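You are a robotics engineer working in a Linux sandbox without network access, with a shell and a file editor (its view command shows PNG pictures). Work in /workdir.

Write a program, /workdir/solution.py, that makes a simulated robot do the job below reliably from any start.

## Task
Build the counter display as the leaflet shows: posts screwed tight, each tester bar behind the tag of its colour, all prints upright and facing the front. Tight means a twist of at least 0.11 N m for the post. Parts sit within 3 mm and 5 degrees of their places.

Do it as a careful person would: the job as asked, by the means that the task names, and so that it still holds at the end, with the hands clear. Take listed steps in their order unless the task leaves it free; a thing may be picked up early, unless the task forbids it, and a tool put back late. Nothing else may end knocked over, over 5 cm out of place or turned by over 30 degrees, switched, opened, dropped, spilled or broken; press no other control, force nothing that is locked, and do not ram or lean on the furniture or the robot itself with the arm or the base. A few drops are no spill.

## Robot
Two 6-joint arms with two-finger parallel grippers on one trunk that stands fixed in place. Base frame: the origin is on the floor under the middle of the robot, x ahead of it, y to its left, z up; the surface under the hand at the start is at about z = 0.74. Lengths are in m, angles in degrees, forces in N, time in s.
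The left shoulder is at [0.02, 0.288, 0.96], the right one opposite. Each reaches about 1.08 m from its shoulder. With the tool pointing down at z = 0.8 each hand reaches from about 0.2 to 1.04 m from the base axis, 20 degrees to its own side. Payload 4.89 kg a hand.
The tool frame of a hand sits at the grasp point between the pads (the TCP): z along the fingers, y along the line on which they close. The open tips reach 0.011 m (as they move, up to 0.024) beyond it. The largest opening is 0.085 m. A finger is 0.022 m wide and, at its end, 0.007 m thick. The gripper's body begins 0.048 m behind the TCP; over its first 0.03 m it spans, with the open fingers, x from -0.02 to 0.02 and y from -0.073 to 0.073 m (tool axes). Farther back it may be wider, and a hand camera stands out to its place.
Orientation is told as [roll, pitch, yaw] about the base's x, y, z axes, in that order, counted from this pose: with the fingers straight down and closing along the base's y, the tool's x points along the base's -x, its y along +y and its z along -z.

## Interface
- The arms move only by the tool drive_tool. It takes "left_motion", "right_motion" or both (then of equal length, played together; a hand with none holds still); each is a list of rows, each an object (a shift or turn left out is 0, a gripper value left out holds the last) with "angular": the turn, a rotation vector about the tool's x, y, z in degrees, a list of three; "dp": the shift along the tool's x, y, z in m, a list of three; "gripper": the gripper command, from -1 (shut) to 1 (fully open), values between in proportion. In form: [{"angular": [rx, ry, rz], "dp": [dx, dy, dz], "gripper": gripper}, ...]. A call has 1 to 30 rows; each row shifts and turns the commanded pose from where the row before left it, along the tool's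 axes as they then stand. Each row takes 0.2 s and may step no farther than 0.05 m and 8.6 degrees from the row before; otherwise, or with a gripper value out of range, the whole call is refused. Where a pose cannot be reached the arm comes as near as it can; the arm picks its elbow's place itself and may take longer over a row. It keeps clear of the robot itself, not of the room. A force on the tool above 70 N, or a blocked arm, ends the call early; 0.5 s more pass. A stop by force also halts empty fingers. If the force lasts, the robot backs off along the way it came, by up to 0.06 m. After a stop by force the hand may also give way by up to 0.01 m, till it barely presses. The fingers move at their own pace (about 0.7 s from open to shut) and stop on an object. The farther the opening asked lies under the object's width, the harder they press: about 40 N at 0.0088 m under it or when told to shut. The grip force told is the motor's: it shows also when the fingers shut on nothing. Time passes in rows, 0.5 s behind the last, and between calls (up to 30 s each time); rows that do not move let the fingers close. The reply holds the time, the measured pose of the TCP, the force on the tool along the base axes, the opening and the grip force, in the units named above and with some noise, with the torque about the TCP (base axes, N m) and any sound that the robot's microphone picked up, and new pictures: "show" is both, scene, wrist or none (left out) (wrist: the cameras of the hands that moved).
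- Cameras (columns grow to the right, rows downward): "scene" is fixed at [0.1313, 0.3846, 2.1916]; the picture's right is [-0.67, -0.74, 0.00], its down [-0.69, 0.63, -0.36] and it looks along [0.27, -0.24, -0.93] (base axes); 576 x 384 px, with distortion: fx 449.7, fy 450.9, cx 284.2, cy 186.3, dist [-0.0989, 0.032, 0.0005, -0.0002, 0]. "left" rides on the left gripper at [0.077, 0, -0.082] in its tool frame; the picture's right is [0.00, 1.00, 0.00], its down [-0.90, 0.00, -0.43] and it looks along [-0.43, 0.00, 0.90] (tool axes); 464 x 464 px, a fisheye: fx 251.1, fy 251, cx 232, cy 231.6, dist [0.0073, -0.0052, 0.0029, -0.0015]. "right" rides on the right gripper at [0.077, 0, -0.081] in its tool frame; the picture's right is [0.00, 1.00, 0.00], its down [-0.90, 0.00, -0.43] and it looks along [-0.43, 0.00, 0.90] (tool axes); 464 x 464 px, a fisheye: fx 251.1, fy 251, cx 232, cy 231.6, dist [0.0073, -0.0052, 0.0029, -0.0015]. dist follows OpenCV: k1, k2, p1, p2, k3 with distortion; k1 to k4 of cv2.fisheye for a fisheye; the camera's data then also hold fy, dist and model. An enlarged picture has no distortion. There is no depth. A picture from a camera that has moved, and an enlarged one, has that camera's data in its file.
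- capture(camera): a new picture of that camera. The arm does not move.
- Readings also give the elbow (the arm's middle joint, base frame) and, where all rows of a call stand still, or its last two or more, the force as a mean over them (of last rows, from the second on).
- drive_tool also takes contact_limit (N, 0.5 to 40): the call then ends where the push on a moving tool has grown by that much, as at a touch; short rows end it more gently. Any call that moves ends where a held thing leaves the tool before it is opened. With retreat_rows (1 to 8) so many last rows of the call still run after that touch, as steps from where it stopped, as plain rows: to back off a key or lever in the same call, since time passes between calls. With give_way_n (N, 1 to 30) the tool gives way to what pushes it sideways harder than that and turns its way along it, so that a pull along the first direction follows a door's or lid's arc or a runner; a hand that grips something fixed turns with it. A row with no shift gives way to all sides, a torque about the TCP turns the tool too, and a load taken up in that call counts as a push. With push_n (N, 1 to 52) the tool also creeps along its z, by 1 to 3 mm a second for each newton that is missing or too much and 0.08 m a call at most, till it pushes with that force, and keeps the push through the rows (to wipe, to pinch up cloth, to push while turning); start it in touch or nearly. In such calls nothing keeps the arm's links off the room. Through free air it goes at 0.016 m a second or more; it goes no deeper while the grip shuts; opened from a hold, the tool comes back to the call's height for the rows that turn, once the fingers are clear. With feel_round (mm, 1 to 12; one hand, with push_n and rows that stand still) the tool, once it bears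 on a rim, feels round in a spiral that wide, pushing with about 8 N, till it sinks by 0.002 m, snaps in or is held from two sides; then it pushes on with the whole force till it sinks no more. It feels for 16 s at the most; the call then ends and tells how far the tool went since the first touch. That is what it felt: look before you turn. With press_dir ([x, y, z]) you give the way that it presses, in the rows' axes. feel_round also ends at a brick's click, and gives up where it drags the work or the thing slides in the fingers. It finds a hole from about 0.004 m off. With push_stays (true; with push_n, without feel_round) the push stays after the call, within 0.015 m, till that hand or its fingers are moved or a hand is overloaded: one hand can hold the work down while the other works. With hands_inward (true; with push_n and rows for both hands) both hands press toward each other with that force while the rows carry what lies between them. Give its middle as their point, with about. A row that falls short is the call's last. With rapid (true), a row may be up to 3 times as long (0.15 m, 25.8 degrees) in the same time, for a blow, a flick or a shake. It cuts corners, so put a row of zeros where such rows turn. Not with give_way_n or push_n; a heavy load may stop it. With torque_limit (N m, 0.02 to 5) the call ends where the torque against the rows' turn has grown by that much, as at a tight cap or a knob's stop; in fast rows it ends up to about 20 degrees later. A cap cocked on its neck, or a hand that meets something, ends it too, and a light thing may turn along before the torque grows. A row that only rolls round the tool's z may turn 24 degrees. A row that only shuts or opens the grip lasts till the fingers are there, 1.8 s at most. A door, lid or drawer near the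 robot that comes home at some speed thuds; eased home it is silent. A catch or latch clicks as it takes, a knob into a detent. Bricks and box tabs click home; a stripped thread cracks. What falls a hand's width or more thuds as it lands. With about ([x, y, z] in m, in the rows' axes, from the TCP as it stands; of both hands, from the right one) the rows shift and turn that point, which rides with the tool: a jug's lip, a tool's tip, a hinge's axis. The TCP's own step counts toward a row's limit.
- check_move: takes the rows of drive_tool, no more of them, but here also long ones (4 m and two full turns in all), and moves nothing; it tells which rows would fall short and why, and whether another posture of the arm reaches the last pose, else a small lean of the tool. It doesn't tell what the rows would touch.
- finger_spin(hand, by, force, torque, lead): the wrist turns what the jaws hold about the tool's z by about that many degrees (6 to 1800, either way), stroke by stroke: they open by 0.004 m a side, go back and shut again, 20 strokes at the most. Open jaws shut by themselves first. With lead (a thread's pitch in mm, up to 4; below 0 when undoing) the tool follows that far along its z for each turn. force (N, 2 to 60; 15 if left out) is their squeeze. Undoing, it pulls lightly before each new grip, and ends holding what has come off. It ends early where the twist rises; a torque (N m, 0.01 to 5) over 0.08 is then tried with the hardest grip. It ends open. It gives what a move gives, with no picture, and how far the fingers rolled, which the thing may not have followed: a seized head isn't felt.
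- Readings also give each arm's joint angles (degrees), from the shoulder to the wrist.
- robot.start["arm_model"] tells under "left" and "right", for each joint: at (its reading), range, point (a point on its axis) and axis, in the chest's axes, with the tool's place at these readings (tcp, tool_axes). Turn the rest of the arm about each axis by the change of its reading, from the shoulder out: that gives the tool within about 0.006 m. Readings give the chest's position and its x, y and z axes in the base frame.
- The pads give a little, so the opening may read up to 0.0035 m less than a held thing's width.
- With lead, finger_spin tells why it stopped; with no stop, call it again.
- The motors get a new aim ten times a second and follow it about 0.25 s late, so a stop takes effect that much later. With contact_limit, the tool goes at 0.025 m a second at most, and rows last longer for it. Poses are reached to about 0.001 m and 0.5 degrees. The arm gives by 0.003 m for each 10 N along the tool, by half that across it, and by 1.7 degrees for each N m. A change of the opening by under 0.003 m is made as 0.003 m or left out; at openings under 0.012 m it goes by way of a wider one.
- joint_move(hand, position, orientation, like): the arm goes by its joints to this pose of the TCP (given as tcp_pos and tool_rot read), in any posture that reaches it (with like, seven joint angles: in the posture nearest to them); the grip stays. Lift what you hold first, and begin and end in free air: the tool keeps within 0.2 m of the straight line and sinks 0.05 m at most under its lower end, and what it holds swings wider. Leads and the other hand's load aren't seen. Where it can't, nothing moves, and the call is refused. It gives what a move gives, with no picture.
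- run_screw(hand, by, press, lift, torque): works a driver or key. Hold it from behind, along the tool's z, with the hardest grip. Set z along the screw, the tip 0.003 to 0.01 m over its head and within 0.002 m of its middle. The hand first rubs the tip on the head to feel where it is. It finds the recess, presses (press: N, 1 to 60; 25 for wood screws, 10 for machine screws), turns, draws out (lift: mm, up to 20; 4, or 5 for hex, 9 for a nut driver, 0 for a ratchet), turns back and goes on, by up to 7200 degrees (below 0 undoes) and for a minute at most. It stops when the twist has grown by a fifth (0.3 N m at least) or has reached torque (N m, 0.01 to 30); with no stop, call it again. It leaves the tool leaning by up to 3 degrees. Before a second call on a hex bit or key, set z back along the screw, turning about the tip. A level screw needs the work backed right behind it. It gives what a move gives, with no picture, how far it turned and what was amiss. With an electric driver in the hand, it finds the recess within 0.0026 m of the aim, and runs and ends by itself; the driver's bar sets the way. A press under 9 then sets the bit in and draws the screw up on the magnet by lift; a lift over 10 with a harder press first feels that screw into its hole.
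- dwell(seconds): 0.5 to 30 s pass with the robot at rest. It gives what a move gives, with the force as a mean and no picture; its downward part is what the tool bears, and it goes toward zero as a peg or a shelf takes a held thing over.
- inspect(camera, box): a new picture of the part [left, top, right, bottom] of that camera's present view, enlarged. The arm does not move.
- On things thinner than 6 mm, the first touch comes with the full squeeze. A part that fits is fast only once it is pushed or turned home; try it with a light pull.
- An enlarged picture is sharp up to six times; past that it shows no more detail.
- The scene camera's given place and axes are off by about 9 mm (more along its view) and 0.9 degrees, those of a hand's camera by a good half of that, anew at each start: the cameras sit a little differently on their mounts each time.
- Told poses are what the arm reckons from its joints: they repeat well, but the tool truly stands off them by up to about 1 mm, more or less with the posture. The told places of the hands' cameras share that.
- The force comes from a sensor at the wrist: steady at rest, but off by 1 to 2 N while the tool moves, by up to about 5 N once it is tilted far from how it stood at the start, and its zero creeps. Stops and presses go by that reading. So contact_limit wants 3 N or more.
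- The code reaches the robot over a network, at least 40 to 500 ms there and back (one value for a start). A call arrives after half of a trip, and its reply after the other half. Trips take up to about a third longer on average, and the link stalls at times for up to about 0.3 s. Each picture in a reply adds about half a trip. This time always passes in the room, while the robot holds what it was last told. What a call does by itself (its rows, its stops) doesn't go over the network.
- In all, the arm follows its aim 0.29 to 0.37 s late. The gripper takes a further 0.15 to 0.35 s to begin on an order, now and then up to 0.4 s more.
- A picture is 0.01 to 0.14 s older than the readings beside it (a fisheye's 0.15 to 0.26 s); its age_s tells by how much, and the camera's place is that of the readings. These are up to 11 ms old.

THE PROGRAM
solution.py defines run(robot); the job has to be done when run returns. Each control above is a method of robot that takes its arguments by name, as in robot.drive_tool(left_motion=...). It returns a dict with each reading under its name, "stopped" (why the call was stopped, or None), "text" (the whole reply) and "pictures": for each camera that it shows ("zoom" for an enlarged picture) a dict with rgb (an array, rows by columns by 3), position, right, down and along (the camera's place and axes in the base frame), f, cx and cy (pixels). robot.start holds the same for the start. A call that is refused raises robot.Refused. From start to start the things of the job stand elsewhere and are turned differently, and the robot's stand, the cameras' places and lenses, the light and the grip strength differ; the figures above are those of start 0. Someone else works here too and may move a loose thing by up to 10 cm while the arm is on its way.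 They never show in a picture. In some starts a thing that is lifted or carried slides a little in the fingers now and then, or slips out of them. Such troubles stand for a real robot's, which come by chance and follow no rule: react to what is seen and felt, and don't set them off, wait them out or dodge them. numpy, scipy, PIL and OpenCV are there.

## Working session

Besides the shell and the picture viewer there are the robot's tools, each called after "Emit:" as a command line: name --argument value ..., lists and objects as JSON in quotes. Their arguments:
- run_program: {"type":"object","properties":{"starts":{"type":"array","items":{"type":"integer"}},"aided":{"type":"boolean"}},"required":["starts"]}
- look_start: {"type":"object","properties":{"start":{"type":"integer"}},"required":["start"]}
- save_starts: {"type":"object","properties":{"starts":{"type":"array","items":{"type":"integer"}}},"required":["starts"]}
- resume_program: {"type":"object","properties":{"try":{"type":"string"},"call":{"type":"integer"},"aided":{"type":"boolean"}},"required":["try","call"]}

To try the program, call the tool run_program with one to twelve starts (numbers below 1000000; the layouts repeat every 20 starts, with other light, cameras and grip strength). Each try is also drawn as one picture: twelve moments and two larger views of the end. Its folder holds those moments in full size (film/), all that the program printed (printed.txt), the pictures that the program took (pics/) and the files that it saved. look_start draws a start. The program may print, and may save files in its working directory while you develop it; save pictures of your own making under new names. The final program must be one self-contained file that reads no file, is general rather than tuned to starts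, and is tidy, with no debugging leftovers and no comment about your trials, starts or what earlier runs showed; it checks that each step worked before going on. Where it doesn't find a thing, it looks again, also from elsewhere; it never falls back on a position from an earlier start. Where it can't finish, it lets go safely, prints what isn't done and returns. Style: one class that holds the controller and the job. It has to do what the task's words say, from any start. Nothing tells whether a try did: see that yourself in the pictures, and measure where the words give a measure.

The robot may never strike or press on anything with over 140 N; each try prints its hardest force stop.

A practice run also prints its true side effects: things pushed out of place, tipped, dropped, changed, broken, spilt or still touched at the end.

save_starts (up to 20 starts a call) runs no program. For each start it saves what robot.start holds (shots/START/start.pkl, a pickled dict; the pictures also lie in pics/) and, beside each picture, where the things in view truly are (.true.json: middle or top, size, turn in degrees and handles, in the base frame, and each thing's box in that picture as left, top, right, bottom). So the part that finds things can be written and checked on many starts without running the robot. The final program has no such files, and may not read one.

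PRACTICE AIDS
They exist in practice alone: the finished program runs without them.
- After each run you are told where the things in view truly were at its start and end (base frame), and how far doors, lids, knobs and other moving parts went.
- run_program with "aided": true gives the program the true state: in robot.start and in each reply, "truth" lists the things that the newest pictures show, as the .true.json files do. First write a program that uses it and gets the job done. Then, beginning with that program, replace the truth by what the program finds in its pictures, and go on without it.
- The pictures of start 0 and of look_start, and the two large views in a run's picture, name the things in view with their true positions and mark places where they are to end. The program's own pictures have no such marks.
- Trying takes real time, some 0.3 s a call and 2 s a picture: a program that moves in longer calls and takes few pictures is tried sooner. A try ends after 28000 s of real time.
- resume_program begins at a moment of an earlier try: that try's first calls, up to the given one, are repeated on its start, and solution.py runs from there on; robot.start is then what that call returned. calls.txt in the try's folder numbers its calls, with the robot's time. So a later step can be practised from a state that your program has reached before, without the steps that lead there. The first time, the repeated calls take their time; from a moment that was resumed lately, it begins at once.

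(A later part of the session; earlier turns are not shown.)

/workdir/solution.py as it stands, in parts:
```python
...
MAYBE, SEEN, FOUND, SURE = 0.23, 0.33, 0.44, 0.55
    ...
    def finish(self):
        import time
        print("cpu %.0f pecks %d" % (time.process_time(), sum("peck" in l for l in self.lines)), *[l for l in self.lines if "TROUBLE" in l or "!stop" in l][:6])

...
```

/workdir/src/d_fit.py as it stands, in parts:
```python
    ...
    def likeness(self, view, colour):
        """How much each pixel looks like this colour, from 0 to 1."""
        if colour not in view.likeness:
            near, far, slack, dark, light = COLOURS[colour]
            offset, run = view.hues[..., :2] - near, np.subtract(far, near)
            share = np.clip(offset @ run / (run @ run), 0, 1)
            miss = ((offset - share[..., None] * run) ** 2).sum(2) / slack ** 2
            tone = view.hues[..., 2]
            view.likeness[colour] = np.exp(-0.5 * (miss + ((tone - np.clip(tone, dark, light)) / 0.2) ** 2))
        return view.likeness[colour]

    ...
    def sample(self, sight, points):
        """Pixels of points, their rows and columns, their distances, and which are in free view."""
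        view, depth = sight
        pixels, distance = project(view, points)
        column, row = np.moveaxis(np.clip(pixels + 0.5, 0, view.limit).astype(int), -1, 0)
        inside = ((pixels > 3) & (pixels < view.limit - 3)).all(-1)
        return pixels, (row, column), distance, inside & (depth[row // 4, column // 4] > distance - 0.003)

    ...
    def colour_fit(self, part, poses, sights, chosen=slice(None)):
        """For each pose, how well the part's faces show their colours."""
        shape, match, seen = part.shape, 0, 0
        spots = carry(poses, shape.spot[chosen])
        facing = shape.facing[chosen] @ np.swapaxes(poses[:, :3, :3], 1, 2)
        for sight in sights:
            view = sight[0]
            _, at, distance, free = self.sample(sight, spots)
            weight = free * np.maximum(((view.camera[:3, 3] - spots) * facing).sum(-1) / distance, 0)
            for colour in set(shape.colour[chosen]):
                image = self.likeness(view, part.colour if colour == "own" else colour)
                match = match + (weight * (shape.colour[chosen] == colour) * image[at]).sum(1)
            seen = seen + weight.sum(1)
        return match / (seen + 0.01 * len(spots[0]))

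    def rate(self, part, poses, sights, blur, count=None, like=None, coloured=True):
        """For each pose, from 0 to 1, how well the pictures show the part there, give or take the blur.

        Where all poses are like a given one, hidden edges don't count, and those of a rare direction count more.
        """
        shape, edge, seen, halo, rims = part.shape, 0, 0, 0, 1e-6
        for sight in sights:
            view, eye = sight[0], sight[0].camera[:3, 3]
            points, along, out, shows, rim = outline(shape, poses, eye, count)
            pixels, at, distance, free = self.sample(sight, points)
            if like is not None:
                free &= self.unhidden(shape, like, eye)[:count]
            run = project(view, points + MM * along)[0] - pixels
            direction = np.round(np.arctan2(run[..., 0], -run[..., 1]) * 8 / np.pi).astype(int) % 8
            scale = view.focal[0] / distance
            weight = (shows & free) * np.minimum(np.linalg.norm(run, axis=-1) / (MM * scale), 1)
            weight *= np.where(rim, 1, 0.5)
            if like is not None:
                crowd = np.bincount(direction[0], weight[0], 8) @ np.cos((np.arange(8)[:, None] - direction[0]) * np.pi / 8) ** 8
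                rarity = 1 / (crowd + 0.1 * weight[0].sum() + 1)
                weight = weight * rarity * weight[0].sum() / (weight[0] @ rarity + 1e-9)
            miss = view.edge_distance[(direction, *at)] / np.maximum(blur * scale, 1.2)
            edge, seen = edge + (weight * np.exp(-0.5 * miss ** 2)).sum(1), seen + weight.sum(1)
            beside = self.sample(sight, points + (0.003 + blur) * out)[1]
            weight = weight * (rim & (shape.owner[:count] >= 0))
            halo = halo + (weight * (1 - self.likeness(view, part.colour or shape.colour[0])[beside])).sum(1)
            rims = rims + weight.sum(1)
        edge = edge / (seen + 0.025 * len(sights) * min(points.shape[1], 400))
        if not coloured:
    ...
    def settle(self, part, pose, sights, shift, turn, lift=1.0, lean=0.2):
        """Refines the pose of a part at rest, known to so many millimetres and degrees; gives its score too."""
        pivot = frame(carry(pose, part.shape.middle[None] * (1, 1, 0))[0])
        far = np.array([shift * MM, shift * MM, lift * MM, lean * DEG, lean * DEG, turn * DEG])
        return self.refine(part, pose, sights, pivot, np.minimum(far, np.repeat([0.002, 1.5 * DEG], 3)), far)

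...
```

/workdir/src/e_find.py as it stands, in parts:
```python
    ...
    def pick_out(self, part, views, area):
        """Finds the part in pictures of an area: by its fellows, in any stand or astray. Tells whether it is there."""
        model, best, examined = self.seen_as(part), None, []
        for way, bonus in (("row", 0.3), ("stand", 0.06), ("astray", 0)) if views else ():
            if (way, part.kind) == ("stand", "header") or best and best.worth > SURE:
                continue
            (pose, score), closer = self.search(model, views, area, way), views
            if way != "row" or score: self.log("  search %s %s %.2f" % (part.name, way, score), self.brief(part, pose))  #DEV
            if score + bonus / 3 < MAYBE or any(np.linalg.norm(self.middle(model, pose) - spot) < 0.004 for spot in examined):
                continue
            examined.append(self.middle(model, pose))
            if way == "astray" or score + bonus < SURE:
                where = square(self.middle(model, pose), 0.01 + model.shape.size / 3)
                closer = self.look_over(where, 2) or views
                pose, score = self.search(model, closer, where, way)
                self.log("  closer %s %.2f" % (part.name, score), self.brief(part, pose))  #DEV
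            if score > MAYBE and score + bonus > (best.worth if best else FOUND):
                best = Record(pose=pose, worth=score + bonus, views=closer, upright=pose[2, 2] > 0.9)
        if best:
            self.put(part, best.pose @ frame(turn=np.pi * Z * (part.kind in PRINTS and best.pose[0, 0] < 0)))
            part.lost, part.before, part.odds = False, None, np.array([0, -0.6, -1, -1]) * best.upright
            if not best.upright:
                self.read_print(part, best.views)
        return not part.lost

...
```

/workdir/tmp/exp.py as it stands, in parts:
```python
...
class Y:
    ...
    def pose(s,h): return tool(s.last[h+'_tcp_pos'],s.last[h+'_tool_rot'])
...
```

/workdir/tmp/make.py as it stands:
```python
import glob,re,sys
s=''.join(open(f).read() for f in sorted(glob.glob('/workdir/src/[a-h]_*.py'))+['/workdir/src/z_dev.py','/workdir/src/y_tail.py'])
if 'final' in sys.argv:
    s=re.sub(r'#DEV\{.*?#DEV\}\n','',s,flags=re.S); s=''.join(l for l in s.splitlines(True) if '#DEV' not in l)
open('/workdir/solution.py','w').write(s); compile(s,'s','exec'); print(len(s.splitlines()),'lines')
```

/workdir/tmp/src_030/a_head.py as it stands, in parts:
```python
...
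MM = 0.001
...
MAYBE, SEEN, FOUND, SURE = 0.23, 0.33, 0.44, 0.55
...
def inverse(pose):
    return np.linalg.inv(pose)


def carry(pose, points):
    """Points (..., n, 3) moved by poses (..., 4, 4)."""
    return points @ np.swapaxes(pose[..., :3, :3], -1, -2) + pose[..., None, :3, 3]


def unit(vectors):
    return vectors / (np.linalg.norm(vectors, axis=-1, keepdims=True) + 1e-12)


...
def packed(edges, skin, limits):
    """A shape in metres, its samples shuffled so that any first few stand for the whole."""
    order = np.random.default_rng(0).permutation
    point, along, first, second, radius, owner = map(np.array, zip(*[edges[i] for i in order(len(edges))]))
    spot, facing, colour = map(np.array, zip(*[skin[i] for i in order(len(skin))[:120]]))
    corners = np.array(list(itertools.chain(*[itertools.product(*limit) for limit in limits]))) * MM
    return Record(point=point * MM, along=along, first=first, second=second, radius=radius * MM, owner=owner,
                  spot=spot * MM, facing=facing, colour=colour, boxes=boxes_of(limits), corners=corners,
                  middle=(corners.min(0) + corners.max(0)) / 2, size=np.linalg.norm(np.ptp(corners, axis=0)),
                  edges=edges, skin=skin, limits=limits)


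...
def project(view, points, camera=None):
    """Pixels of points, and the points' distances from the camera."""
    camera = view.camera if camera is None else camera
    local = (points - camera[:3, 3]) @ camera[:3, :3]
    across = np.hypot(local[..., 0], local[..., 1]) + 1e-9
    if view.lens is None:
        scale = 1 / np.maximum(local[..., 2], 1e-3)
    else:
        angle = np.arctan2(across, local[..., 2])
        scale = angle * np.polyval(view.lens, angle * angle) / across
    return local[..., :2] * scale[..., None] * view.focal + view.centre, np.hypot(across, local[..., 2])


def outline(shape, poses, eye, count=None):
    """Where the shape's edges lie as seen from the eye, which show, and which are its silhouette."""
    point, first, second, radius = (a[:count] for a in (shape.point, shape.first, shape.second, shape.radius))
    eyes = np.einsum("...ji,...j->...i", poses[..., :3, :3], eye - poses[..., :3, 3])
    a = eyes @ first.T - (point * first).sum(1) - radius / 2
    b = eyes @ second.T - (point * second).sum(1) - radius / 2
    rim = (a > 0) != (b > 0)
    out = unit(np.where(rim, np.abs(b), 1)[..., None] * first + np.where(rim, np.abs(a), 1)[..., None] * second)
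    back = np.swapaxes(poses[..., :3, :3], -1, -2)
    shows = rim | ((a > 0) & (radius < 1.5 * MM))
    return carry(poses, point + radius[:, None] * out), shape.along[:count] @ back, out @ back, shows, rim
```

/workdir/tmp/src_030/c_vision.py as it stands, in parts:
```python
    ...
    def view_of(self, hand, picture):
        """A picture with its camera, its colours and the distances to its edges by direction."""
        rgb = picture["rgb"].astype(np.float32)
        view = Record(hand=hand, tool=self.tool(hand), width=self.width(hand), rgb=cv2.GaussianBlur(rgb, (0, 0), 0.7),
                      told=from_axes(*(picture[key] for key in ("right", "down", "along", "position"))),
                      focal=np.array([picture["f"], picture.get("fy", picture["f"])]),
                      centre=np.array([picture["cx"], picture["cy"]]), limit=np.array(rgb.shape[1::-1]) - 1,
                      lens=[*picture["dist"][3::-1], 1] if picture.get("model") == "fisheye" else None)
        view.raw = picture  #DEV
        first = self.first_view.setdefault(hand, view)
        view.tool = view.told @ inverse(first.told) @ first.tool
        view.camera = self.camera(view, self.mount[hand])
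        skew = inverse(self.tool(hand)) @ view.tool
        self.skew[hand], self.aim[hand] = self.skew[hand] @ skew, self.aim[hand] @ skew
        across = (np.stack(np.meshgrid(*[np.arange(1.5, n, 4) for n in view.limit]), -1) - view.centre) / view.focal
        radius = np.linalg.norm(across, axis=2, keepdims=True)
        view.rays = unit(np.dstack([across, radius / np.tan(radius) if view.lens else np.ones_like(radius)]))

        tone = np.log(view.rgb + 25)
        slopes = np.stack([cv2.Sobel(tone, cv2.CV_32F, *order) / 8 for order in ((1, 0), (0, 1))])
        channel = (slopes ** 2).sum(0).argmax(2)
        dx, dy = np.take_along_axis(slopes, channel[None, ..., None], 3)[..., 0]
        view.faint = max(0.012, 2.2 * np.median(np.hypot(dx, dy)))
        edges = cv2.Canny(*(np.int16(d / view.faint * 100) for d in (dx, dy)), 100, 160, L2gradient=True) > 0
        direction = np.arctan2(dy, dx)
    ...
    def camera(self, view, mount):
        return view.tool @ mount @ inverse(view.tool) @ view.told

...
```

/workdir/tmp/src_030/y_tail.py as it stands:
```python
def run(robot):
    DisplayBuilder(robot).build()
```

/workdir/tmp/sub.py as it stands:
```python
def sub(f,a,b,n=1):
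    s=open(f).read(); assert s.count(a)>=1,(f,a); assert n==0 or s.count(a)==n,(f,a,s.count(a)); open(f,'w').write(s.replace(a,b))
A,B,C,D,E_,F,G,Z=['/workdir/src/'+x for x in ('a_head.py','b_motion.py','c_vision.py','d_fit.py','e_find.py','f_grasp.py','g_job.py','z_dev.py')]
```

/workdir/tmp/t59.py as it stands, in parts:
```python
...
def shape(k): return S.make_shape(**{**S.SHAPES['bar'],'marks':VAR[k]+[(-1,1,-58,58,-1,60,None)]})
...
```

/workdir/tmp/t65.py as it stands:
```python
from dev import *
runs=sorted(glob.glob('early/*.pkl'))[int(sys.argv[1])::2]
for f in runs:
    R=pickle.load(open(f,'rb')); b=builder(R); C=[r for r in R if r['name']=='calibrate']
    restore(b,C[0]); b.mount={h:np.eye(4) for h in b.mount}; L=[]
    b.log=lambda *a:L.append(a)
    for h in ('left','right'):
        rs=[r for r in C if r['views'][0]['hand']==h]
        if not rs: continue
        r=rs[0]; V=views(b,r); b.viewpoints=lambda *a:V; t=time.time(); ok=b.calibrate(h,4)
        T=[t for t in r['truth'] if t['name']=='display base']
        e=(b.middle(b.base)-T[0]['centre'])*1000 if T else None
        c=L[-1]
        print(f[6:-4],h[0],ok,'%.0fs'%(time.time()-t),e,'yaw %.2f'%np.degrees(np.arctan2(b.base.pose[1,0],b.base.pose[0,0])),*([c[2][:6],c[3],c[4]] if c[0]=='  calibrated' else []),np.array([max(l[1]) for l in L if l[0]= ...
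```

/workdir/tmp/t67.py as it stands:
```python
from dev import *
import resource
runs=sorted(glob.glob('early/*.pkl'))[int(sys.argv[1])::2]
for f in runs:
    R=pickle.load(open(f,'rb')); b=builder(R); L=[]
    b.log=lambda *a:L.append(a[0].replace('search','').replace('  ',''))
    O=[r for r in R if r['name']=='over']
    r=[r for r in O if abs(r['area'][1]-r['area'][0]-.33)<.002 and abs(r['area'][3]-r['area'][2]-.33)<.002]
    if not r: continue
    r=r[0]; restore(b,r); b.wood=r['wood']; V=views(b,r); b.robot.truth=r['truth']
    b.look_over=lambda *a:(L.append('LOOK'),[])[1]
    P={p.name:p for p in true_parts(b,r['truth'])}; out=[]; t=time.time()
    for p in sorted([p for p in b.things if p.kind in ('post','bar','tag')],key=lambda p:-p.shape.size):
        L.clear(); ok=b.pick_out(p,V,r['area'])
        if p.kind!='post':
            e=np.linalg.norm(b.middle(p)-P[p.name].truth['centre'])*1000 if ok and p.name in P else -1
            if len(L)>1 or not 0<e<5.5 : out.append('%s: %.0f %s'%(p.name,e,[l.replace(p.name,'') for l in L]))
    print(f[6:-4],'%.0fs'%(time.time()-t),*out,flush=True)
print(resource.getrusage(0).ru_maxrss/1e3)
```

```bash
cd /workdir/tmp; kill -- -$(cat /tmp/bash_jobs.1000/60aaab750aeb/pid); cat ../runs/030_start13[245]/printed.txt | cut -c1-100; wc -l ../runs/030_start13[245]/calls.txt; ls ../runs/030_start132/pics | wc -l; sed -i "s#^runs=.*#runs=['early/030_start%s.pkl'%a for a in sys.argv[1:]]#" t67.py; (OMP_NUM_THREADS=1 python t67.py 123 > o0.txt 2>&1 &  OMP_NUM_THREADS=1 python -m cProfile -s cumtime t67.py 127 > o1.txt 2>&1; wait); cat o0.txt; head -50 o1.txt | sed 's/  */ /g' | cut -c1-150
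```

```text
cpu 377 pecks 28
cpu 508 pecks 44  TROUBLE the jaws didn't close on the charcoal tag
cpu 413 pecks 22
  499 ../runs/030_start132/calls.txt
  617 ../runs/030_start134/calls.txt
  474 ../runs/030_start135/calls.txt
 1590 total
328
030_start123 89s
359.432
030_start127 98s charcoal tag: 6 [' row 0.26']
360.56
 7110292 function calls (7095108 primitive calls) in 104.678 seconds

 Ordered by: cumulative time

 ncalls tottime percall cumtime percall filename:lineno(function)
 397/1 0.006 0.000 104.680 104.680 {built-in method builtins.exec}
 1 0.002 0.002 104.679 104.679 t67.py:1(<module>)
 10 0.001 0.000 98.468 9.847 all:1061(pick_out)
 16 0.004 0.000 98.456 6.154 all:972(search)
 1271 8.498 0.007 87.943 0.069 all:769(rate)
 220 0.185 0.001 75.931 0.345 all:807(climb)
 60 0.002 0.000 59.580 0.993 all:888(settle)
 60 0.004 0.000 59.572 0.993 all:872(refine)
 12588 8.886 0.001 45.353 0.004 all:737(sample)
 63381 33.394 0.001 38.011 0.001 all:384(project)
 16 0.011 0.001 37.411 2.338 all:914(shortlist)
 1108 3.113 0.003 19.555 0.018 all:754(colour_fit)
 10773 9.544 0.001 16.294 0.002 all:397(outline)
 243139 13.315 0.000 13.315 0.000 {method 'reduce' of 'numpy.ufunc' objects}
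 48 0.012 0.000 11.988 0.250 all:206(best_of)
 14 0.022 0.002 8.044 0.575 all:917(<lambda>)
 180 0.020 0.000 7.782 0.043 all:853(polish)
 61766 1.297 0.000 5.964 0.000 _linalg.py:2623(norm)
 33510 0.073 0.000 5.400 0.000 {method 'all' of 'numpy.ndarray' objects}
 33900 0.035 0.000 5.329 0.000 _methods.py:66(_all)
 1 0.000 0.000 5.110 5.110 dev.py:16(builder)
 1 0.001 0.001 5.107 5.107 all:413(__init__)
 540 0.173 0.000 5.013 0.009 all:843(solve)
 15120 0.297 0.000 4.670 0.000 all:859(misses)
 63381 3.600 0.000 4.595 0.000 _polynomial_impl.py:711(polyval)
 6 0.203 0.034 4.499 0.750 all:370(make_grasps)
 32747 1.076 0.000 4.255 0.000 all:176(unit)
 124824 0.197 0.000 3.730 0.000 fromnumeric.py:51(_wrapfunc)
 68566 3.406 0.000 3.626 0.000 all:171(carry)
 17 0.013 0.001 3.486 0.205 all:916(<lambda>)
 12618 0.102 0.000 3.372 0.000 fromnumeric.py:2241(clip)
 8869 0.945 0.000 3.351 0.000 all:222(box_gaps)
 99642 0.133 0.000 3.241 0.000 {method 'sum' of 'numpy.ndarray' objects}
 12618 0.040 0.000 3.208 0.000 {method 'clip' of 'numpy.ndarray' objects}
 12618 3.168 0.000 3.168 0.000 _methods.py:98(_clip)
 99642 0.075 0.000 3.108 0.000 _methods.py:49(_sum)
 1620 0.513 0.000 2.552 0.002 all:820(edge_matches)
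 5340 0.313 0.000 2.487 0.000 all:745(unhidden)
 18970 0.241 0.000 2.077 0.000 all:803(varied)
 57 0.006 0.000 2.063 0.036 __init__.py:1(<module>)
 66471 0.442 0.000 1.618 0.000 numeric.py:1482(moveaxis)
 17961 0.623 0.000 1.587 0.000 numeric.py:1556(cross)
 19403 0.633 0.000 1.234 0.000 all:151(frame)
```

```bash
cd /workdir/tmp; python - <<'E'
from sub import *
sub(E_,'(("row", 0.3), ("stand", 0.06)','(("row", 0.2), ("stand", 0.06)')
sub(E_,'score + bonus / 3 < MAYBE','score + bonus / 2 < MAYBE')
sub(A,'''def unit(vectors):
    return vectors / (np.linalg.norm(vectors, axis=-1, keepdims=True) + 1e-12)''','''def dot(a, b):
    return np.einsum("...i,...i", a, b)


def norm(vectors):
    return np.sqrt(dot(vectors, vectors))


def unit(vectors):
    return vectors / (norm(vectors)[..., None] + 1e-12)''')
sub(A,'''    camera = view.camera if camera is None else camera
    local = (points - camera[:3, 3]) @ camera[:3, :3]
    across = np.hypot(local[..., 0], local[..., 1]) + 1e-9
    if view.lens is None:
        scale = 1 / np.maximum(local[..., 2], 1e-3)
    else:
        angle = np.arctan2(across, local[..., 2])
        scale = angle * np.polyval(view.lens, angle * angle) / across
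    return local[..., :2] * scale[..., None] * view.focal + view.centre, np.hypot(across, local[..., 2])
''','''    back = inverse(view.camera if camera is None else camera).astype(points.dtype)
    x, y, z = (back[:3, :3] @ points.reshape(-1, 3).T + back[:3, 3:]).reshape(3, *points.shape[:-1])
    across = np.sqrt(x * x + y * y) + 1e-9
    if view.lens is None:
        scale = 1 / np.maximum(z, 1e-3)
    else:
        angle = np.arctan2(across, z)
        scale = angle * np.polyval(view.lens, angle * angle) / across
    return np.moveaxis([x * scale, y * scale], 0, -1) * view.focal + view.centre, np.sqrt(across * across + z * z)
''')
sub(A,'''    eyes = np.einsum("...ji,...j->...i", poses[..., :3, :3], eye - poses[..., :3, 3])''','''    eyes = np.einsum("...ji,...j->...i", poses[..., :3, :3], np.float32(eye) - poses[..., :3, 3])''')
sub(A,'''    out = unit(np.where(rim, np.abs(b), 1)[..., None] * first + np.where(rim, np.abs(a), 1)[..., None] * second)
    back = np.swapaxes(poses[..., :3, :3], -1, -2)
    shows = rim | ((a > 0) & (radius < 1.5 * MM))
    return carry(poses, point + radius[:, None] * out), shape.along[:count] @ back, out @ back, shows, rim
''','''    out = np.where(rim, np.abs(b), 1)[..., None, :] * first.T + np.where(rim, np.abs(a), 1)[..., None, :] * second.T
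    out, back = unit(np.swapaxes(out, -1, -2)), np.swapaxes(poses[..., :3, :3], -1, -2)
    shows = rim | ((a > 0) & (radius < 1.5 * MM))
    return carry(poses, point + radius[:, None] * out), shape.along[:count] @ back, out @ back, shows, rim
''')
sub(A,'''    point, along, first, second, radius, owner = map(np.array, zip(*[edges[i] for i in order(len(edges))]))
    spot, facing, colour = map(np.array, zip(*[skin[i] for i in order(len(skin))[:120]]))''','''    point, along, first, second, radius, owner = map(np.float32, zip(*[edges[i] for i in order(len(edges))]))
    spot, facing, colour = map(np.array, zip(*[skin[i] for i in order(len(skin))[:120]]))''')
sub(A,"spot=spot * MM, facing=facing,","spot=np.float32(spot * MM), facing=np.float32(facing),")
sub(C,'''focal=np.array([picture["f"], picture.get("fy", picture["f"])]),
                      centre=np.array([picture["cx"], picture["cy"]]), limit=np.array(rgb.shape[1::-1]) - 1,
                      lens=[*picture["dist"][3::-1], 1] if''','''focal=np.float32([picture["f"], picture.get("fy", picture["f"])]),
                      centre=np.float32([picture["cx"], picture["cy"]]), limit=np.float32(rgb.shape[1::-1]) - 1,
                      lens=np.float32([*picture["dist"][3::-1], 1]) if''')
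sub(C,"radius / np.tan(radius) if view.lens else np.ones_like(radius)","np.ones_like(radius) if view.lens is None else radius / np.tan(radius)")
sub(D,'''            offset, run = view.hues[..., :2] - near, np.subtract(far, near)
            share = np.clip(offset @ run / (run @ run), 0, 1)
            miss = ((offset - share[..., None] * run) ** 2).sum(2) / slack ** 2
            tone = view.hues[..., 2]
''','''            (red, blue, tone), run = cv2.split(view.hues), np.float32(far) - np.float32(near)
            red, blue = red - near[0], blue - near[1]
            share = np.clip((red * run[0] + blue * run[1]) / (run @ run), 0, 1)
            miss = ((red - share * run[0]) ** 2 + (blue - share * run[1]) ** 2) / slack ** 2
''')
sub(D,'''        shape, match, seen = part.shape, 0, 0
''','''        shape, poses, match, seen = part.shape, np.float32(poses), 0, 0
''')
sub(D,"np.maximum(((view.camera[:3, 3] - spots) * facing).sum(-1) / distance, 0)","np.maximum((facing @ np.float32(view.camera[:3, 3]) - dot(spots, facing)) / distance, 0)")
sub(D,"shape, edge, seen, halo, rims = part.shape, 0, 0, 0, 1e-6","shape, poses, blur, edge, seen, halo, rims = part.shape, np.float32(poses), float(blur), 0, 0, 0, 1e-6")
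sub(D,"* 8 / np.pi).astype(int) % 8","* (8 / np.pi)).astype(int) & 7")
sub(D,"np.minimum(np.linalg.norm(run, axis=-1) / (MM * scale), 1)\n            weight *= np.where(rim, 1, 0.5)","np.minimum(norm(run) / (MM * scale), 1) * (np.float32(rim) + 1) / 2")
sub(D,"weight = weight * rarity * weight[0].sum() / (weight[0] @ rarity + 1e-9)","weight *= np.float32(rarity * weight[0].sum() / (weight[0] @ rarity + 1e-9))")
sub(D,"depth[row // 4, column // 4]","depth[row >> 2, column >> 2]")
E
OMP_NUM_THREADS=1 python t68.py
```

```text
rate 35.9194145 [57.66 52.71 21.99 62.94 52.51]
project 1.2530673499999923 sample 1.638162199999993 outline 4.368872050000028 colour 5.014519599999989
view 58.51823855555555 sights 8.847535444444413 settle 491.53414000000015 likeness 3.9005589000000285
```

```bash
cd /workdir/tmp; python - <<'E'
from sub import *
sub(A,"    return points @ np.swapaxes(pose[..., :3, :3], -1, -2) + pose[..., None, :3, 3]","    return (pose[..., :3, :3] @ points.swapaxes(-1, -2) + pose[..., :3, 3:]).swapaxes(-1, -2)")
sub(A,'''    x, y, z = (back[:3, :3] @ points.reshape(-1, 3).T + back[:3, 3:]).reshape(3, *points.shape[:-1])
''','''    x, y, z = np.moveaxis(carry(back, points), -1, 0)
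''')
sub(A,'''    out, back = unit(np.swapaxes(out, -1, -2)), np.swapaxes(poses[..., :3, :3], -1, -2)
    shows = rim | ((a > 0) & (radius < 1.5 * MM))
    return carry(poses, point + radius[:, None] * out), shape.along[:count] @ back, out @ back, shows, rim
''','''    out, turns = unit(out.swapaxes(-1, -2)), poses * np.float32([1, 1, 1, 0])
    along, out, shows = carry(turns, shape.along[:count]), carry(turns, out), rim | ((a > 0) & (radius < 1.5 * MM))
    return carry(poses, point) + radius[:, None] * out, along, out, shows, rim
''')
sub(D,"facing = shape.facing[chosen] @ np.swapaxes(poses[:, :3, :3], 1, 2)","facing = carry(poses * np.float32([1, 1, 1, 0]), shape.facing[chosen])")
E
OMP_NUM_THREADS=1 python t68.py; cat > t69.py <<'E'
exec(open('t68.py').read().split("t,o=")[0])
import cProfile,pstats
pr=cProfile.Profile(); pr.enable()
for _ in range(4): b.settle(p,p.pose,s,1.5,1)
pr.disable(); pstats.Stats(pr).sort_stats('tottime').print_stats(14)
E
OMP_NUM_THREADS=1 python t69.py | tail -20 | cut -c1-130
```

```text
rate 31.140801399999994 [57.66 52.71 21.99 62.94 52.51]
project 1.3324946499999824 sample 2.0491217500000047 outline 3.358996950000015 colour 4.1658369999999945
view 51.14871599999995 sights 4.455394555555535 settle 494.81307399999963 likeness 2.885403699999989
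   Ordered by: internal time
   List reduced from 160 to 14 due to restriction <14>

   ncalls  tottime  percall  cumtime  percall filename:lineno(function)
     3876    0.365    0.000    0.959    0.000 all:392(project)
     8780    0.286    0.000    0.298    0.000 all:171(carry)
       56    0.275    0.005    1.756    0.031 all:777(rate)
      552    0.260    0.000    0.489    0.001 all:405(outline)
      576    0.190    0.000    0.702    0.001 all:745(sample)
     7724    0.082    0.000    0.082    0.000 {method 'reduce' of 'numpy.ufunc' objects}
       44    0.075    0.002    0.303    0.007 all:762(colour_fit)
     2064    0.068    0.000    0.068    0.000 {built-in method numpy._core._multiarray_umath.c_einsum}
     1220    0.044    0.000    0.080    0.000 all:151(frame)
      108    0.041    0.000    0.232    0.002 all:827(edge_matches)
```

```bash
cd /workdir/tmp; cat t59.py; sed -i 's/\[int(sys.argv\[1\])::2\]/[int(sys.argv[1])::10]/' t65.py; OMP_NUM_THREADS=1 python t65.py 2 | sed 's/  */ /g' &  OMP_NUM_THREADS=1 python t67.py 123 127 134; wait
```

```text
from t49 import *
import pickle,copy
# cache of bar cases -> quick benchmark of marks variants
VAR={
 'old':[(-11,11,-40,40,46,62,"own")],
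 'a':[(-11,11,-40,40,55,62,"own"),(-11,-10,-40,40,29,32,"own"),(-11,-10,7,17,29,50,"own"),(10,11,-40,40,36,39,"own"),(10,11,-40,40,48,50,"own")],
 'b':[(-11,11,-40,40,55,62,"own"),(-11,-10,-40,40,22,32,"own"),(-11,-10,7,17,29,50,"own"),(-11,-10,-40,-12,29,39,"own"),(10,11,-40,40,33,50,"own"),(10,11,-40,-20,0,50,"own"),(10,11,20,40,0,50,"own"),(-11,11,-40,40,-1,1,"own")],
}
def shape(k): return S.make_shape(**{**S.SHAPES['bar'],'marks':VAR[k]+[(-1,1,-58,58,-1,60,None)]})
if __name__=='__main__':
  for run in sys.argv[2:]:
    for b,p,V,cells,space,lump,t,clock in prepared(run,lambda n,c:'bar' in n and (run[-3:],int(c)) in [('113',3185),('113',3816),('113',3975),('113',4060),('101',3495),('101',3028),('112',4182),('113',5052)]):
        old=p.shape; p.shape=shape(sys.argv[1])
        t0=time.time(); pose,s=b.fit_lump(p,V,cells[0,0,0],space,lump); b.score(p,pose,b.sights(V,p))
        pr=np.array([sum(b.legibility(p,q,x) for x in b.sights(V,p)) for q in b.flips(p,pose)],float)
        print(sys.argv[1],run[-3:],int(clock),p.name,'%.2f'%s,((b.middle(p,pose)-t['centre'])*1e3).round(1),'tilt',t['tilt'],'%.0fs'%(time.time()-t0),pr,np.array([x[0] for x in b.terms]),flush=True); p.shape=old
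026_start72 l True 1s [-1.22 0.74 -0.38] yaw -0.02 [-0.96 -0.83 -0.14 -0.46 0.88 0.52] 0.101 0.9 [] 0
026_start72 r True 1s [ 0.67 -0.84 0.35] yaw 0.01 [ 1.58 -0.52 -1.67 -0.2 -0.82 -0.09] 0.191 0.7 [] 0
027_start89 l True 1s [ 0.1 -0.87 -0.12] yaw -0.20 [-0. 0.26 1.16 0.54 -0.28 -0.7 ] 0.102 1.1 [] 0
027_start89 r True 1s [0.14 0.14 0.86] yaw -0.06 [-1.32 0.38 -0.3 1.31 0.68 -0.47] 0.178 1.1 [] 0
030_start121 l True 2s [-0.51 1.7 -0.57] yaw -0.02 [-0.3 0.14 -1.08 0.66 0.34 0.49] 0.149 0.7 [] 0
030_start121 r True 2s [-0.85 0.82 0.66] yaw 0.17 [-2.35 -0.07 1.8 0.37 0.27 0.35] 0.151 1.1 [] 0
030_start123 59s charcoal tag: 1 ['  row 0.32', 'LOOK', 'closer  0.32', '  stand 0.32', 'LOOK', 'closer  0.33', '  astray 0.44', 'LOOK', 'closer  0.43']
030_start127 79s oat bar: 3 ['  row 0.32', 'LOOK', 'closer  0.32', '  stand 0.33', '  astray 0.32'] charcoal tag: 155 ['  row 0.26', 'LOOK', 'closer  0.26', '  stand 0.30', 'LOOK', 'closer  0.31', '  astray 0.53', 'LOOK', 'closer  0.54', 'print']
030_start134 38s
298.136
```

```bash
cd /workdir/tmp; python - <<'E'
from sub import *
sub(E_,'(("row", 0.2), ("stand", 0.06)','(("row", 0.3), ("stand", 0.06)')
sub(E_,'score + bonus / 2 < MAYBE','score + bonus / 3 < MAYBE')
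sub(E_,'if way == "astray" or score + bonus < SURE:','if way == "astray" or score < max(SURE - bonus, SEEN):')
sub(Z,'''print("cpu %.0f pecks %d" % (time.process_time(),''','''import resource
        print("cpu %.0f mem %.0f pecks %d" % (time.process_time(), resource.getrusage(0).ru_maxrss / 1e3,''')
E
cd ..; python tmp/make.py; python -c "import ast;ast.parse(open('solution.py').read())"; python -m pyflakes solution.py 2>&1 | head
```

```text
1848 lines
python3.13: No module named pyflakes
```

Emit:
run_program --starts '[141,143,147,150,153,156]' --aided true

```text
start 141: the program ran to its end; ended at 1785 s after 626 calls; force stops 0; side effects: none; picture: runs/031_start141/film.png
truly, at the start (base frame, m): stepped cheek middle [0.506, 0.425, 0.801], turned -84.0 degrees; stepped cheek middle [0.512, 0.379, 0.801], turned -84.0 degrees; display shelf middle [0.488, 0.586, 0.757], turned 6.0 degrees; tester soap bar middle [0.449, -0.125, 0.78], turned -90.0 degrees; scent tag middle [0.561, -0.226, 0.763], turned -90.0 degrees; tester soap bar middle [0.561, -0.125, 0.78], turned -90.0 degrees; scent tag middle [0.449, -0.226, 0.763], turned -90.0 degrees; display shelf middle [0.498, 0.499, 0.757], turned 6.0 degrees; tester soap bar middle [0.505, -0.125, 0.78], turned -90.0 degrees; scent tag middle [0.393, -0.226, 0.763], turned -90.0 degrees; tester soap bar middle [0.393, -0.125, 0.78], turned -90.0 degrees; scent tag middle [0.505, -0.226, 0.763], turned -90.0 degrees; header sign middle [0.71, -0.148, 0.791], turned -133.0 degrees; post middle [0.408, -0.293, 0.851], turned 90.0 degrees; post middle [0.488, -0.293, 0.851], turned 90.0 degrees; display base middle [0.543, 0.13, 0.756], turned -90.0 degrees
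truly, at the end (base frame, m): stepped cheek middle [0.523, -0.006, 0.797], turned -90.0 degrees; stepped cheek middle [0.522, 0.266, 0.797], turned -90.0 degrees; display shelf middle [0.559, 0.13, 0.843], turned -90.0 degrees; tester soap bar middle [0.496, 0.194, 0.81], turned -90.0 degrees; scent tag middle [0.466, 0.193, 0.794], turned -90.0 degrees; tester soap bar middle [0.497, 0.064, 0.81], turned -90.0 degrees; scent tag middle [0.466, 0.065, 0.794], turned -90.0 degrees; display shelf middle [0.486, 0.129, 0.783], turned -90.0 degrees; tester soap bar middle [0.57, 0.194, 0.87], turned -90.0 degrees; scent tag middle [0.538, 0.194, 0.854], turned -90.0 degrees; tester soap bar middle [0.57, 0.066, 0.87], turned -90.0 degrees; scent tag middle [0.539, 0.066, 0.854], turned -90.0 degrees; header sign middle [0.626, 0.131, 0.994], turned -90.0 degrees; post middle [0.626, 0.02, 0.861], turned 96.0 degrees; post middle [0.625, 0.24, 0.861], turned 121.0 degrees; shelf board middle [0.499, 0.493, 0.75], turned -84.0 degrees
cpu 203 mem 347 pecks 42  !stop left stopped in row 5 (left hand): the held thing left the tool; [0. -0. 0.012] [-0.001 -0.003 -0.002] [0.56, -0.124, 0.8402] [-0.3, 0.0, -90.1]  TROUBLE the rose bar has left the fingers  !stop left stopped in row 7 (left hand): the held thing left the tool; [0.056 0.275 -0.028] [0.013 -0.008 0.005] [0.5151, -0.0825, 0.9694] [-0.5, -0.6, -90.2]  TROUBLE the charcoal bar has left the fingers  !stop left stopped in row 6 (left hand): the held thing left the tool; [-0. -0. 0.008] [0.004 0.001 -0.] [0.3933, -0.1243, 0.8412] [0.0, 0.1, -90.2]  TROUBLE the oat bar has left the fingers

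start 143: the program ran to its end; ended at 1485 s after 547 calls; force stops 0; side effects: none; picture: runs/031_start143/film.png
truly, at the start (base frame, m): stepped cheek middle [0.56, 0.258, 0.801], turned -85.0 degrees; stepped cheek middle [0.564, 0.211, 0.801], turned -85.0 degrees; display shelf middle [0.547, 0.42, 0.757], turned 5.0 degrees; tester soap bar middle [0.499, -0.275, 0.78], turned -90.0 degrees; scent tag middle [0.611, -0.376, 0.763], turned -90.0 degrees; tester soap bar middle [0.611, -0.275, 0.78], turned -90.0 degrees; scent tag middle [0.499, -0.376, 0.763], turned -90.0 degrees; display shelf middle [0.554, 0.332, 0.757], turned 5.0 degrees; tester soap bar middle [0.555, -0.275, 0.78], turned -90.0 degrees; scent tag middle [0.443, -0.376, 0.763], turned -90.0 degrees; tester soap bar middle [0.443, -0.275, 0.78], turned -90.0 degrees; scent tag middle [0.555, -0.376, 0.763], turned -90.0 degrees; header sign middle [0.738, -0.366, 0.791], turned -107.0 degrees; post middle [0.458, -0.443, 0.851], turned 90.0 degrees; post middle [0.538, -0.443, 0.851], turned 90.0 degrees; display base middle [0.593, -0.02, 0.756], turned -90.0 degrees
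truly, at the end (base frame, m): stepped cheek middle [0.572, -0.156, 0.797], turned -90.0 degrees; stepped cheek middle [0.572, 0.116, 0.797], turned -90.0 degrees; display shelf middle [0.608, -0.02, 0.843], turned -90.0 degrees; tester soap bar middle [0.547, 0.044, 0.81], turned -90.0 degrees; scent tag middle [0.516, 0.042, 0.794], turned -90.0 degrees; tester soap bar middle [0.546, -0.086, 0.81], turned -90.0 degrees; scent tag middle [0.515, -0.086, 0.794], turned -90.0 degrees; display shelf middle [0.535, -0.021, 0.783], turned -90.0 degrees; tester soap bar middle [0.619, 0.044, 0.87], turned -90.0 degrees; scent tag middle [0.587, 0.044, 0.854], turned -90.0 degrees; tester soap bar middle [0.619, -0.084, 0.87], turned -90.0 degrees; scent tag middle [0.588, -0.084, 0.854], turned -90.0 degrees; header sign middle [0.675, -0.021, 0.994], turned -90.0 degrees; post middle [0.675, -0.13, 0.861], turned 97.0 degrees; post middle [0.675, 0.09, 0.861], turned 97.0 degrees; shelf board middle [0.555, 0.326, 0.75], turned -85.0 degrees
cpu 191 mem 348 pecks 50

start 147: the program ran to its end; ended at 1630 s after 554 calls; force stops 0; side effects: none; picture: runs/031_start147/film.png
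truly, at the start (base frame, m): stepped cheek middle [0.569, 0.247, 0.801], turned -88.0 degrees; stepped cheek middle [0.571, 0.2, 0.801], turned -88.0 degrees; display shelf middle [0.563, 0.409, 0.757], turned 2.0 degrees; tester soap bar middle [0.499, -0.275, 0.78], turned -90.0 degrees; scent tag middle [0.611, -0.376, 0.763], turned -90.0 degrees; tester soap bar middle [0.611, -0.275, 0.78], turned -90.0 degrees; scent tag middle [0.499, -0.376, 0.763], turned -90.0 degrees; display shelf middle [0.566, 0.321, 0.757], turned 2.0 degrees; tester soap bar middle [0.555, -0.275, 0.78], turned -90.0 degrees; scent tag middle [0.443, -0.376, 0.763], turned -90.0 degrees; tester soap bar middle [0.443, -0.275, 0.78], turned -90.0 degrees; scent tag middle [0.555, -0.376, 0.763], turned -90.0 degrees; header sign middle [0.799, -0.364, 0.785], turned -105.0 degrees; post middle [0.458, -0.443, 0.851], turned 90.0 degrees; post middle [0.538, -0.443, 0.851], turned 90.0 degrees; goods board middle [0.558, -0.335, 0.751], turned -90.0 degrees
truly, at the end (base frame, m): stepped cheek middle [0.571, -0.156, 0.797], turned -90.0 degrees; stepped cheek middle [0.571, 0.116, 0.797], turned -90.0 degrees; display shelf middle [0.607, -0.02, 0.843], turned -90.0 degrees; tester soap bar middle [0.546, 0.044, 0.81], turned -89.0 degrees; scent tag middle [0.514, 0.043, 0.794], turned -90.0 degrees; tester soap bar middle [0.546, -0.085, 0.81], turned -89.0 degrees; scent tag middle [0.515, -0.084, 0.794], turned -89.0 degrees; display shelf middle [0.534, -0.02, 0.783], turned -90.0 degrees; tester soap bar middle [0.618, 0.044, 0.87], turned -90.0 degrees; scent tag middle [0.587, 0.043, 0.854], turned -90.0 degrees; tester soap bar middle [0.618, -0.084, 0.87], turned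 -90.0 degrees; scent tag middle [0.587, -0.085, 0.854], turned -89.0 degrees; header sign middle [0.674, -0.019, 0.994], turned -90.0 degrees; post middle [0.675, -0.129, 0.861], turned 93.0 degrees; post middle [0.675, 0.091, 0.861], turned 69.0 degrees; shelf board middle [0.567, 0.315, 0.75], turned -88.0 degrees
cpu 190 mem 379 pecks 36  !stop right stopped in row 6 (right hand): the held thing left the tool; [-0. -0. 0.007] [0. -0.001 -0.003] [0.6113, -0.2734, 0.8459] [-0.2, 0.2, 90.4]  TROUBLE the rose bar has left the fingers  TROUBLE the header has left the fingers

start 150: the program ran to its end; ended at 1604 s after 546 calls; force stops 0; side effects: none; picture: runs/031_start150/film.png
truly, at the start (base frame, m): stepped cheek middle [0.529, 0.29, 0.801], turned -89.0 degrees; stepped cheek middle [0.53, 0.243, 0.801], turned -89.0 degrees; display shelf middle [0.556, 0.477, 0.757], turned 19.0 degrees; tester soap bar middle [0.499, -0.225, 0.78], turned -90.0 degrees; scent tag middle [0.611, -0.326, 0.763], turned -90.0 degrees; tester soap bar middle [0.611, -0.225, 0.78], turned -90.0 degrees; scent tag middle [0.499, -0.326, 0.763], turned -90.0 degrees; display shelf middle [0.528, 0.364, 0.757], turned 1.0 degrees; tester soap bar middle [0.555, -0.225, 0.78], turned -90.0 degrees; scent tag middle [0.443, -0.326, 0.763], turned -90.0 degrees; tester soap bar middle [0.443, -0.225, 0.78], turned -90.0 degrees; scent tag middle [0.555, -0.326, 0.763], turned -90.0 degrees; header sign middle [0.798, -0.136, 0.785], turned -85.0 degrees; post middle [0.458, -0.393, 0.851], turned 90.0 degrees; post middle [0.538, -0.393, 0.851], turned 90.0 degrees; goods board middle [0.558, -0.285, 0.751], turned -90.0 degrees
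truly, at the end (base frame, m): stepped cheek middle [0.57, -0.107, 0.797], turned -90.0 degrees; stepped cheek middle [0.57, 0.165, 0.797], turned -90.0 degrees; display shelf middle [0.605, 0.029, 0.843], turned -90.0 degrees; tester soap bar middle [0.544, 0.091, 0.81], turned -90.0 degrees; scent tag middle [0.513, 0.092, 0.794], turned -91.0 degrees; tester soap bar middle [0.543, -0.037, 0.81], turned -90.0 degrees; scent tag middle [0.513, -0.036, 0.794], turned -91.0 degrees; display shelf middle [0.533, 0.028, 0.783], turned -90.0 degrees; tester soap bar middle [0.616, 0.093, 0.87], turned -90.0 degrees; scent tag middle [0.585, 0.093, 0.854], turned -90.0 degrees; tester soap bar middle [0.617, -0.035, 0.87], turned -90.0 degrees; scent tag middle [0.585, -0.035, 0.854], turned -90.0 degrees; header sign middle [0.673, 0.029, 0.994], turned -90.0 degrees; post middle [0.673, -0.081, 0.861], turned 94.0 degrees; post middle [0.673, 0.139, 0.861], turned 100.0 degrees; shelf board middle [0.528, 0.358, 0.75], turned -89.0 degrees
cpu 194 mem 359 pecks 28  !stop right stopped in row 4 (right hand): the held thing left the tool; [0.137 0.531 -0.08] [0.001 -0. -0.995] [0.5387, -0.3923, 1.0479] [-0.5, 0.1, 27.2]  TROUBLE the post has left the fingers  !stop right stopped in row 6 (right hand): the held thing left the tool; [0. 0. 0.006] [-0.002 0.001 0.001] [0.4986, -0.326, 0.8169] [-0.1, 0.2, 90.0]  TROUBLE the rose tag has left the fingers

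start 153: the program ran to its end; ended at 1509 s after 540 calls; force stops 0; side effects: none; picture: runs/031_start153/film.png
truly, at the start (base frame, m): stepped cheek middle [0.639, 0.267, 0.801], turned -97.0 degrees; stepped cheek middle [0.634, 0.221, 0.801], turned -97.0 degrees; display shelf middle [0.603, 0.43, 0.757], turned -176.0 degrees; tester soap bar middle [0.599, -0.275, 0.78], turned -90.0 degrees; scent tag middle [0.711, -0.376, 0.763], turned -90.0 degrees; tester soap bar middle [0.711, -0.275, 0.78], turned -90.0 degrees; scent tag middle [0.599, -0.376, 0.763], turned -90.0 degrees; display shelf middle [0.648, 0.341, 0.757], turned -7.0 degrees; tester soap bar middle [0.655, -0.275, 0.78], turned -90.0 degrees; scent tag middle [0.543, -0.376, 0.763], turned -90.0 degrees; tester soap bar middle [0.543, -0.275, 0.78], turned -90.0 degrees; scent tag middle [0.655, -0.376, 0.763], turned -90.0 degrees; header sign middle [0.867, -0.369, 0.791], turned 18.0 degrees; post middle [0.558, -0.443, 0.851], turned 90.0 degrees; post middle [0.638, -0.443, 0.851], turned 90.0 degrees; goods board middle [0.658, -0.335, 0.751], turned -90.0 degrees
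truly, at the end (base frame, m): stepped cheek middle [0.672, -0.156, 0.797], turned -90.0 degrees; stepped cheek middle [0.671, 0.116, 0.797], turned -90.0 degrees; display shelf middle [0.707, -0.02, 0.843], turned -90.0 degrees; tester soap bar middle [0.646, 0.043, 0.81], turned -90.0 degrees; scent tag middle [0.615, 0.043, 0.794], turned -90.0 degrees; tester soap bar middle [0.647, -0.086, 0.81], turned -90.0 degrees; scent tag middle [0.615, -0.085, 0.794], turned -90.0 degrees; display shelf middle [0.635, -0.02, 0.783], turned -90.0 degrees; tester soap bar middle [0.718, 0.044, 0.87], turned -89.0 degrees; scent tag middle [0.687, 0.044, 0.854], turned -90.0 degrees; tester soap bar middle [0.718, -0.083, 0.87], turned -90.0 degrees; scent tag middle [0.688, -0.085, 0.854], turned -90.0 degrees; header sign middle [0.775, -0.02, 0.994], turned -90.0 degrees; post middle [0.775, -0.13, 0.861], turned 64.0 degrees; post middle [0.776, 0.09, 0.861], turned 98.0 degrees; room door lever middle [0.113, 0.622, 1.021], turned to -0.0 degrees (shut 0.0, open 40.0)
truly, parts that move: room door lever turns from 0 (shut) to 40 (open) degrees: -0 at the start, -0 to -0 on the way, -0 at the end
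cpu 184 mem 345 pecks 45

start 156: the program ran to its end; ended at 1719 s after 604 calls; force stops 0; side effects: none; picture: runs/031_start156/film.png
truly, at the start (base frame, m): stepped cheek middle [0.608, 0.327, 0.801], turned -90.0 degrees; stepped cheek middle [0.608, 0.28, 0.801], turned -90.0 degrees; display shelf middle [0.591, 0.56, 0.754], turned 8.0 degrees; tester soap bar middle [0.549, -0.175, 0.78], turned -90.0 degrees; scent tag middle [0.661, -0.276, 0.763], turned -90.0 degrees; tester soap bar middle [0.661, -0.175, 0.78], turned -90.0 degrees; scent tag middle [0.549, -0.276, 0.763], turned -90.0 degrees; display shelf middle [0.6, 0.408, 0.757], turned 179.0 degrees; tester soap bar middle [0.605, -0.175, 0.78], turned -90.0 degrees; scent tag middle [0.493, -0.276, 0.763], turned -90.0 degrees; tester soap bar middle [0.493, -0.175, 0.78], turned -90.0 degrees; scent tag middle [0.605, -0.276, 0.763], turned -90.0 degrees; header sign middle [0.738, -0.235, 0.793], turned -90.0 degrees; post middle [0.508, -0.343, 0.851], turned 90.0 degrees; post middle [0.588, -0.343, 0.851], turned 90.0 degrees; display base middle [0.643, 0.08, 0.756], turned -90.0 degrees
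truly, at the end (base frame, m): stepped cheek middle [0.621, -0.056, 0.797], turned -90.0 degrees; stepped cheek middle [0.621, 0.216, 0.797], turned -90.0 degrees; display shelf middle [0.657, 0.079, 0.843], turned -90.0 degrees; tester soap bar middle [0.595, 0.142, 0.81], turned -90.0 degrees; scent tag middle [0.564, 0.143, 0.794], turned -91.0 degrees; tester soap bar middle [0.595, 0.015, 0.81], turned -90.0 degrees; scent tag middle [0.564, 0.015, 0.794], turned -90.0 degrees; display shelf middle [0.584, 0.079, 0.783], turned -90.0 degrees; tester soap bar middle [0.668, 0.144, 0.87], turned -90.0 degrees; scent tag middle [0.637, 0.143, 0.854], turned -91.0 degrees; tester soap bar middle [0.668, 0.015, 0.87], turned -90.0 degrees; scent tag middle [0.637, 0.015, 0.854], turned -91.0 degrees; header sign middle [0.724, 0.08, 0.994], turned -90.0 degrees; post middle [0.725, -0.03, 0.861], turned 94.0 degrees; post middle [0.725, 0.19, 0.861], turned 95.0 degrees; shelf board middle [0.608, 0.395, 0.75], turned -90.0 degrees
cpu 198 mem 346 pecks 68
```

```bash
cd /workdir; for s in 141 143 147 150 153 156; do echo $s $(awk '/==/{if(n)printf "%s:%d ",name,n; name=$3 $4; n=0} /peck/{n++} END{printf "%s:%d",name,n}' runs/031_start$s/log.txt); done; sed -n '/== header/,$p' runs/031_start147/log.txt | cut -c1-160
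```

```text
141 cheek:12 cheek:12 post:2 post:1 shelf:2 shelf:1 minttag:3 rosetag:1 charcoaltag:1 oattag:1 mintbar:1 rosebar:1 charcoalbar:1 oatbar:1 header:2
143 cheek:21 cheek:14 post:1 post:1 shelf:1 shelf:1 minttag:3 rosetag:1 charcoaltag:1 oattag:1 mintbar:1 rosebar:1 charcoalbar:1 oatbar:1 header:1
147 cheek:11 cheek:10 post:1 post:2 shelf:1 shelf:1 minttag:1 rosetag:1 charcoaltag:1 oattag:2 mintbar:1 rosebar:1 charcoalbar:1 oatbar:1 header:1
150 cheek:13 cheek:1 post:2 post:1 shelf:1 shelf:1 minttag:1 rosetag:1 charcoaltag:1 oattag:1 mintbar:1 rosebar:1 charcoalbar:1 oatbar:1 header:1
153 cheek:20 cheek:12 post:1 post:1 shelf:1 shelf:1 minttag:1 rosetag:1 charcoaltag:1 oattag:1 mintbar:1 rosebar:1 charcoalbar:1 oatbar:1 header:1
156 cheek:30 cheek:21 post:1 post:1 shelf:1 shelf:1 minttag:3 rosetag:1 charcoaltag:3 oattag:1 mintbar:1 rosebar:1 charcoalbar:1 oatbar:1 header:1
1512 == header
1530  plan header right cost 0.0 width 0.006 along [0. -0. -1.] [0. 0. 86.]
1541  follow header 0.64 [0. -0.8 -1.7] [-0.4 -0.1 -0.1] | err [-0.5 0. 1.5] y-105.0 t0
1548  shut right 0.0061 43.3 [-0.7, 0.5, -0.1]
1550  TROUBLE the header has left the fingers
1569  unmoved 353 0.03
1569  plan header right cost 0.3 width 0.006 along [0. -0.26 -0.97] [0. 4. 86.]
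1581  follow header 0.65 [-0.1 -0.5 -1.7] [-0.4 -0.1 -0.] | err [-0.6 0.3 1.5] y-105.0 t0
1588  shut right 0.0061 42.2 [0.5, 0.8, -1.1]
1595  hold header 0.49 [-1.9 -0.2 -1.2] [0.1 0. 0.3] | err [-1.2 -0.2 -0.2] y-90.0 t1
1595  follow base 0.55 [-0.3 -1.3 1.4] [0. -0.2 0.] | err [-0.9 -0.7 1.2] y-90.0 t0
1599  hold header 0.50 [0.1 0.4 0.8] [0. -0.1 -0.1] | err [-1.3 0.1 0.2] y-90.0 t0
1599  follow base 0.56 [0.2 0.3 0.4] [0. -0.1 -0.] | err [-0.7 -0.4 1.6] y-90.0 t0
1611  peck [0. 0.] [0.2 0.2 1.3] [0.4, -0.4, -1.1]
1622  follow base 0.52 [-0.1 -0.2 -0.5] [0. 0.1 -0.2] 
1622  seated header 0.73 0.56 [0.6 1. -0.8] [0.3 0.6 180.] | err [-0.1 -0.7 1.2] y-90.0 t0
```

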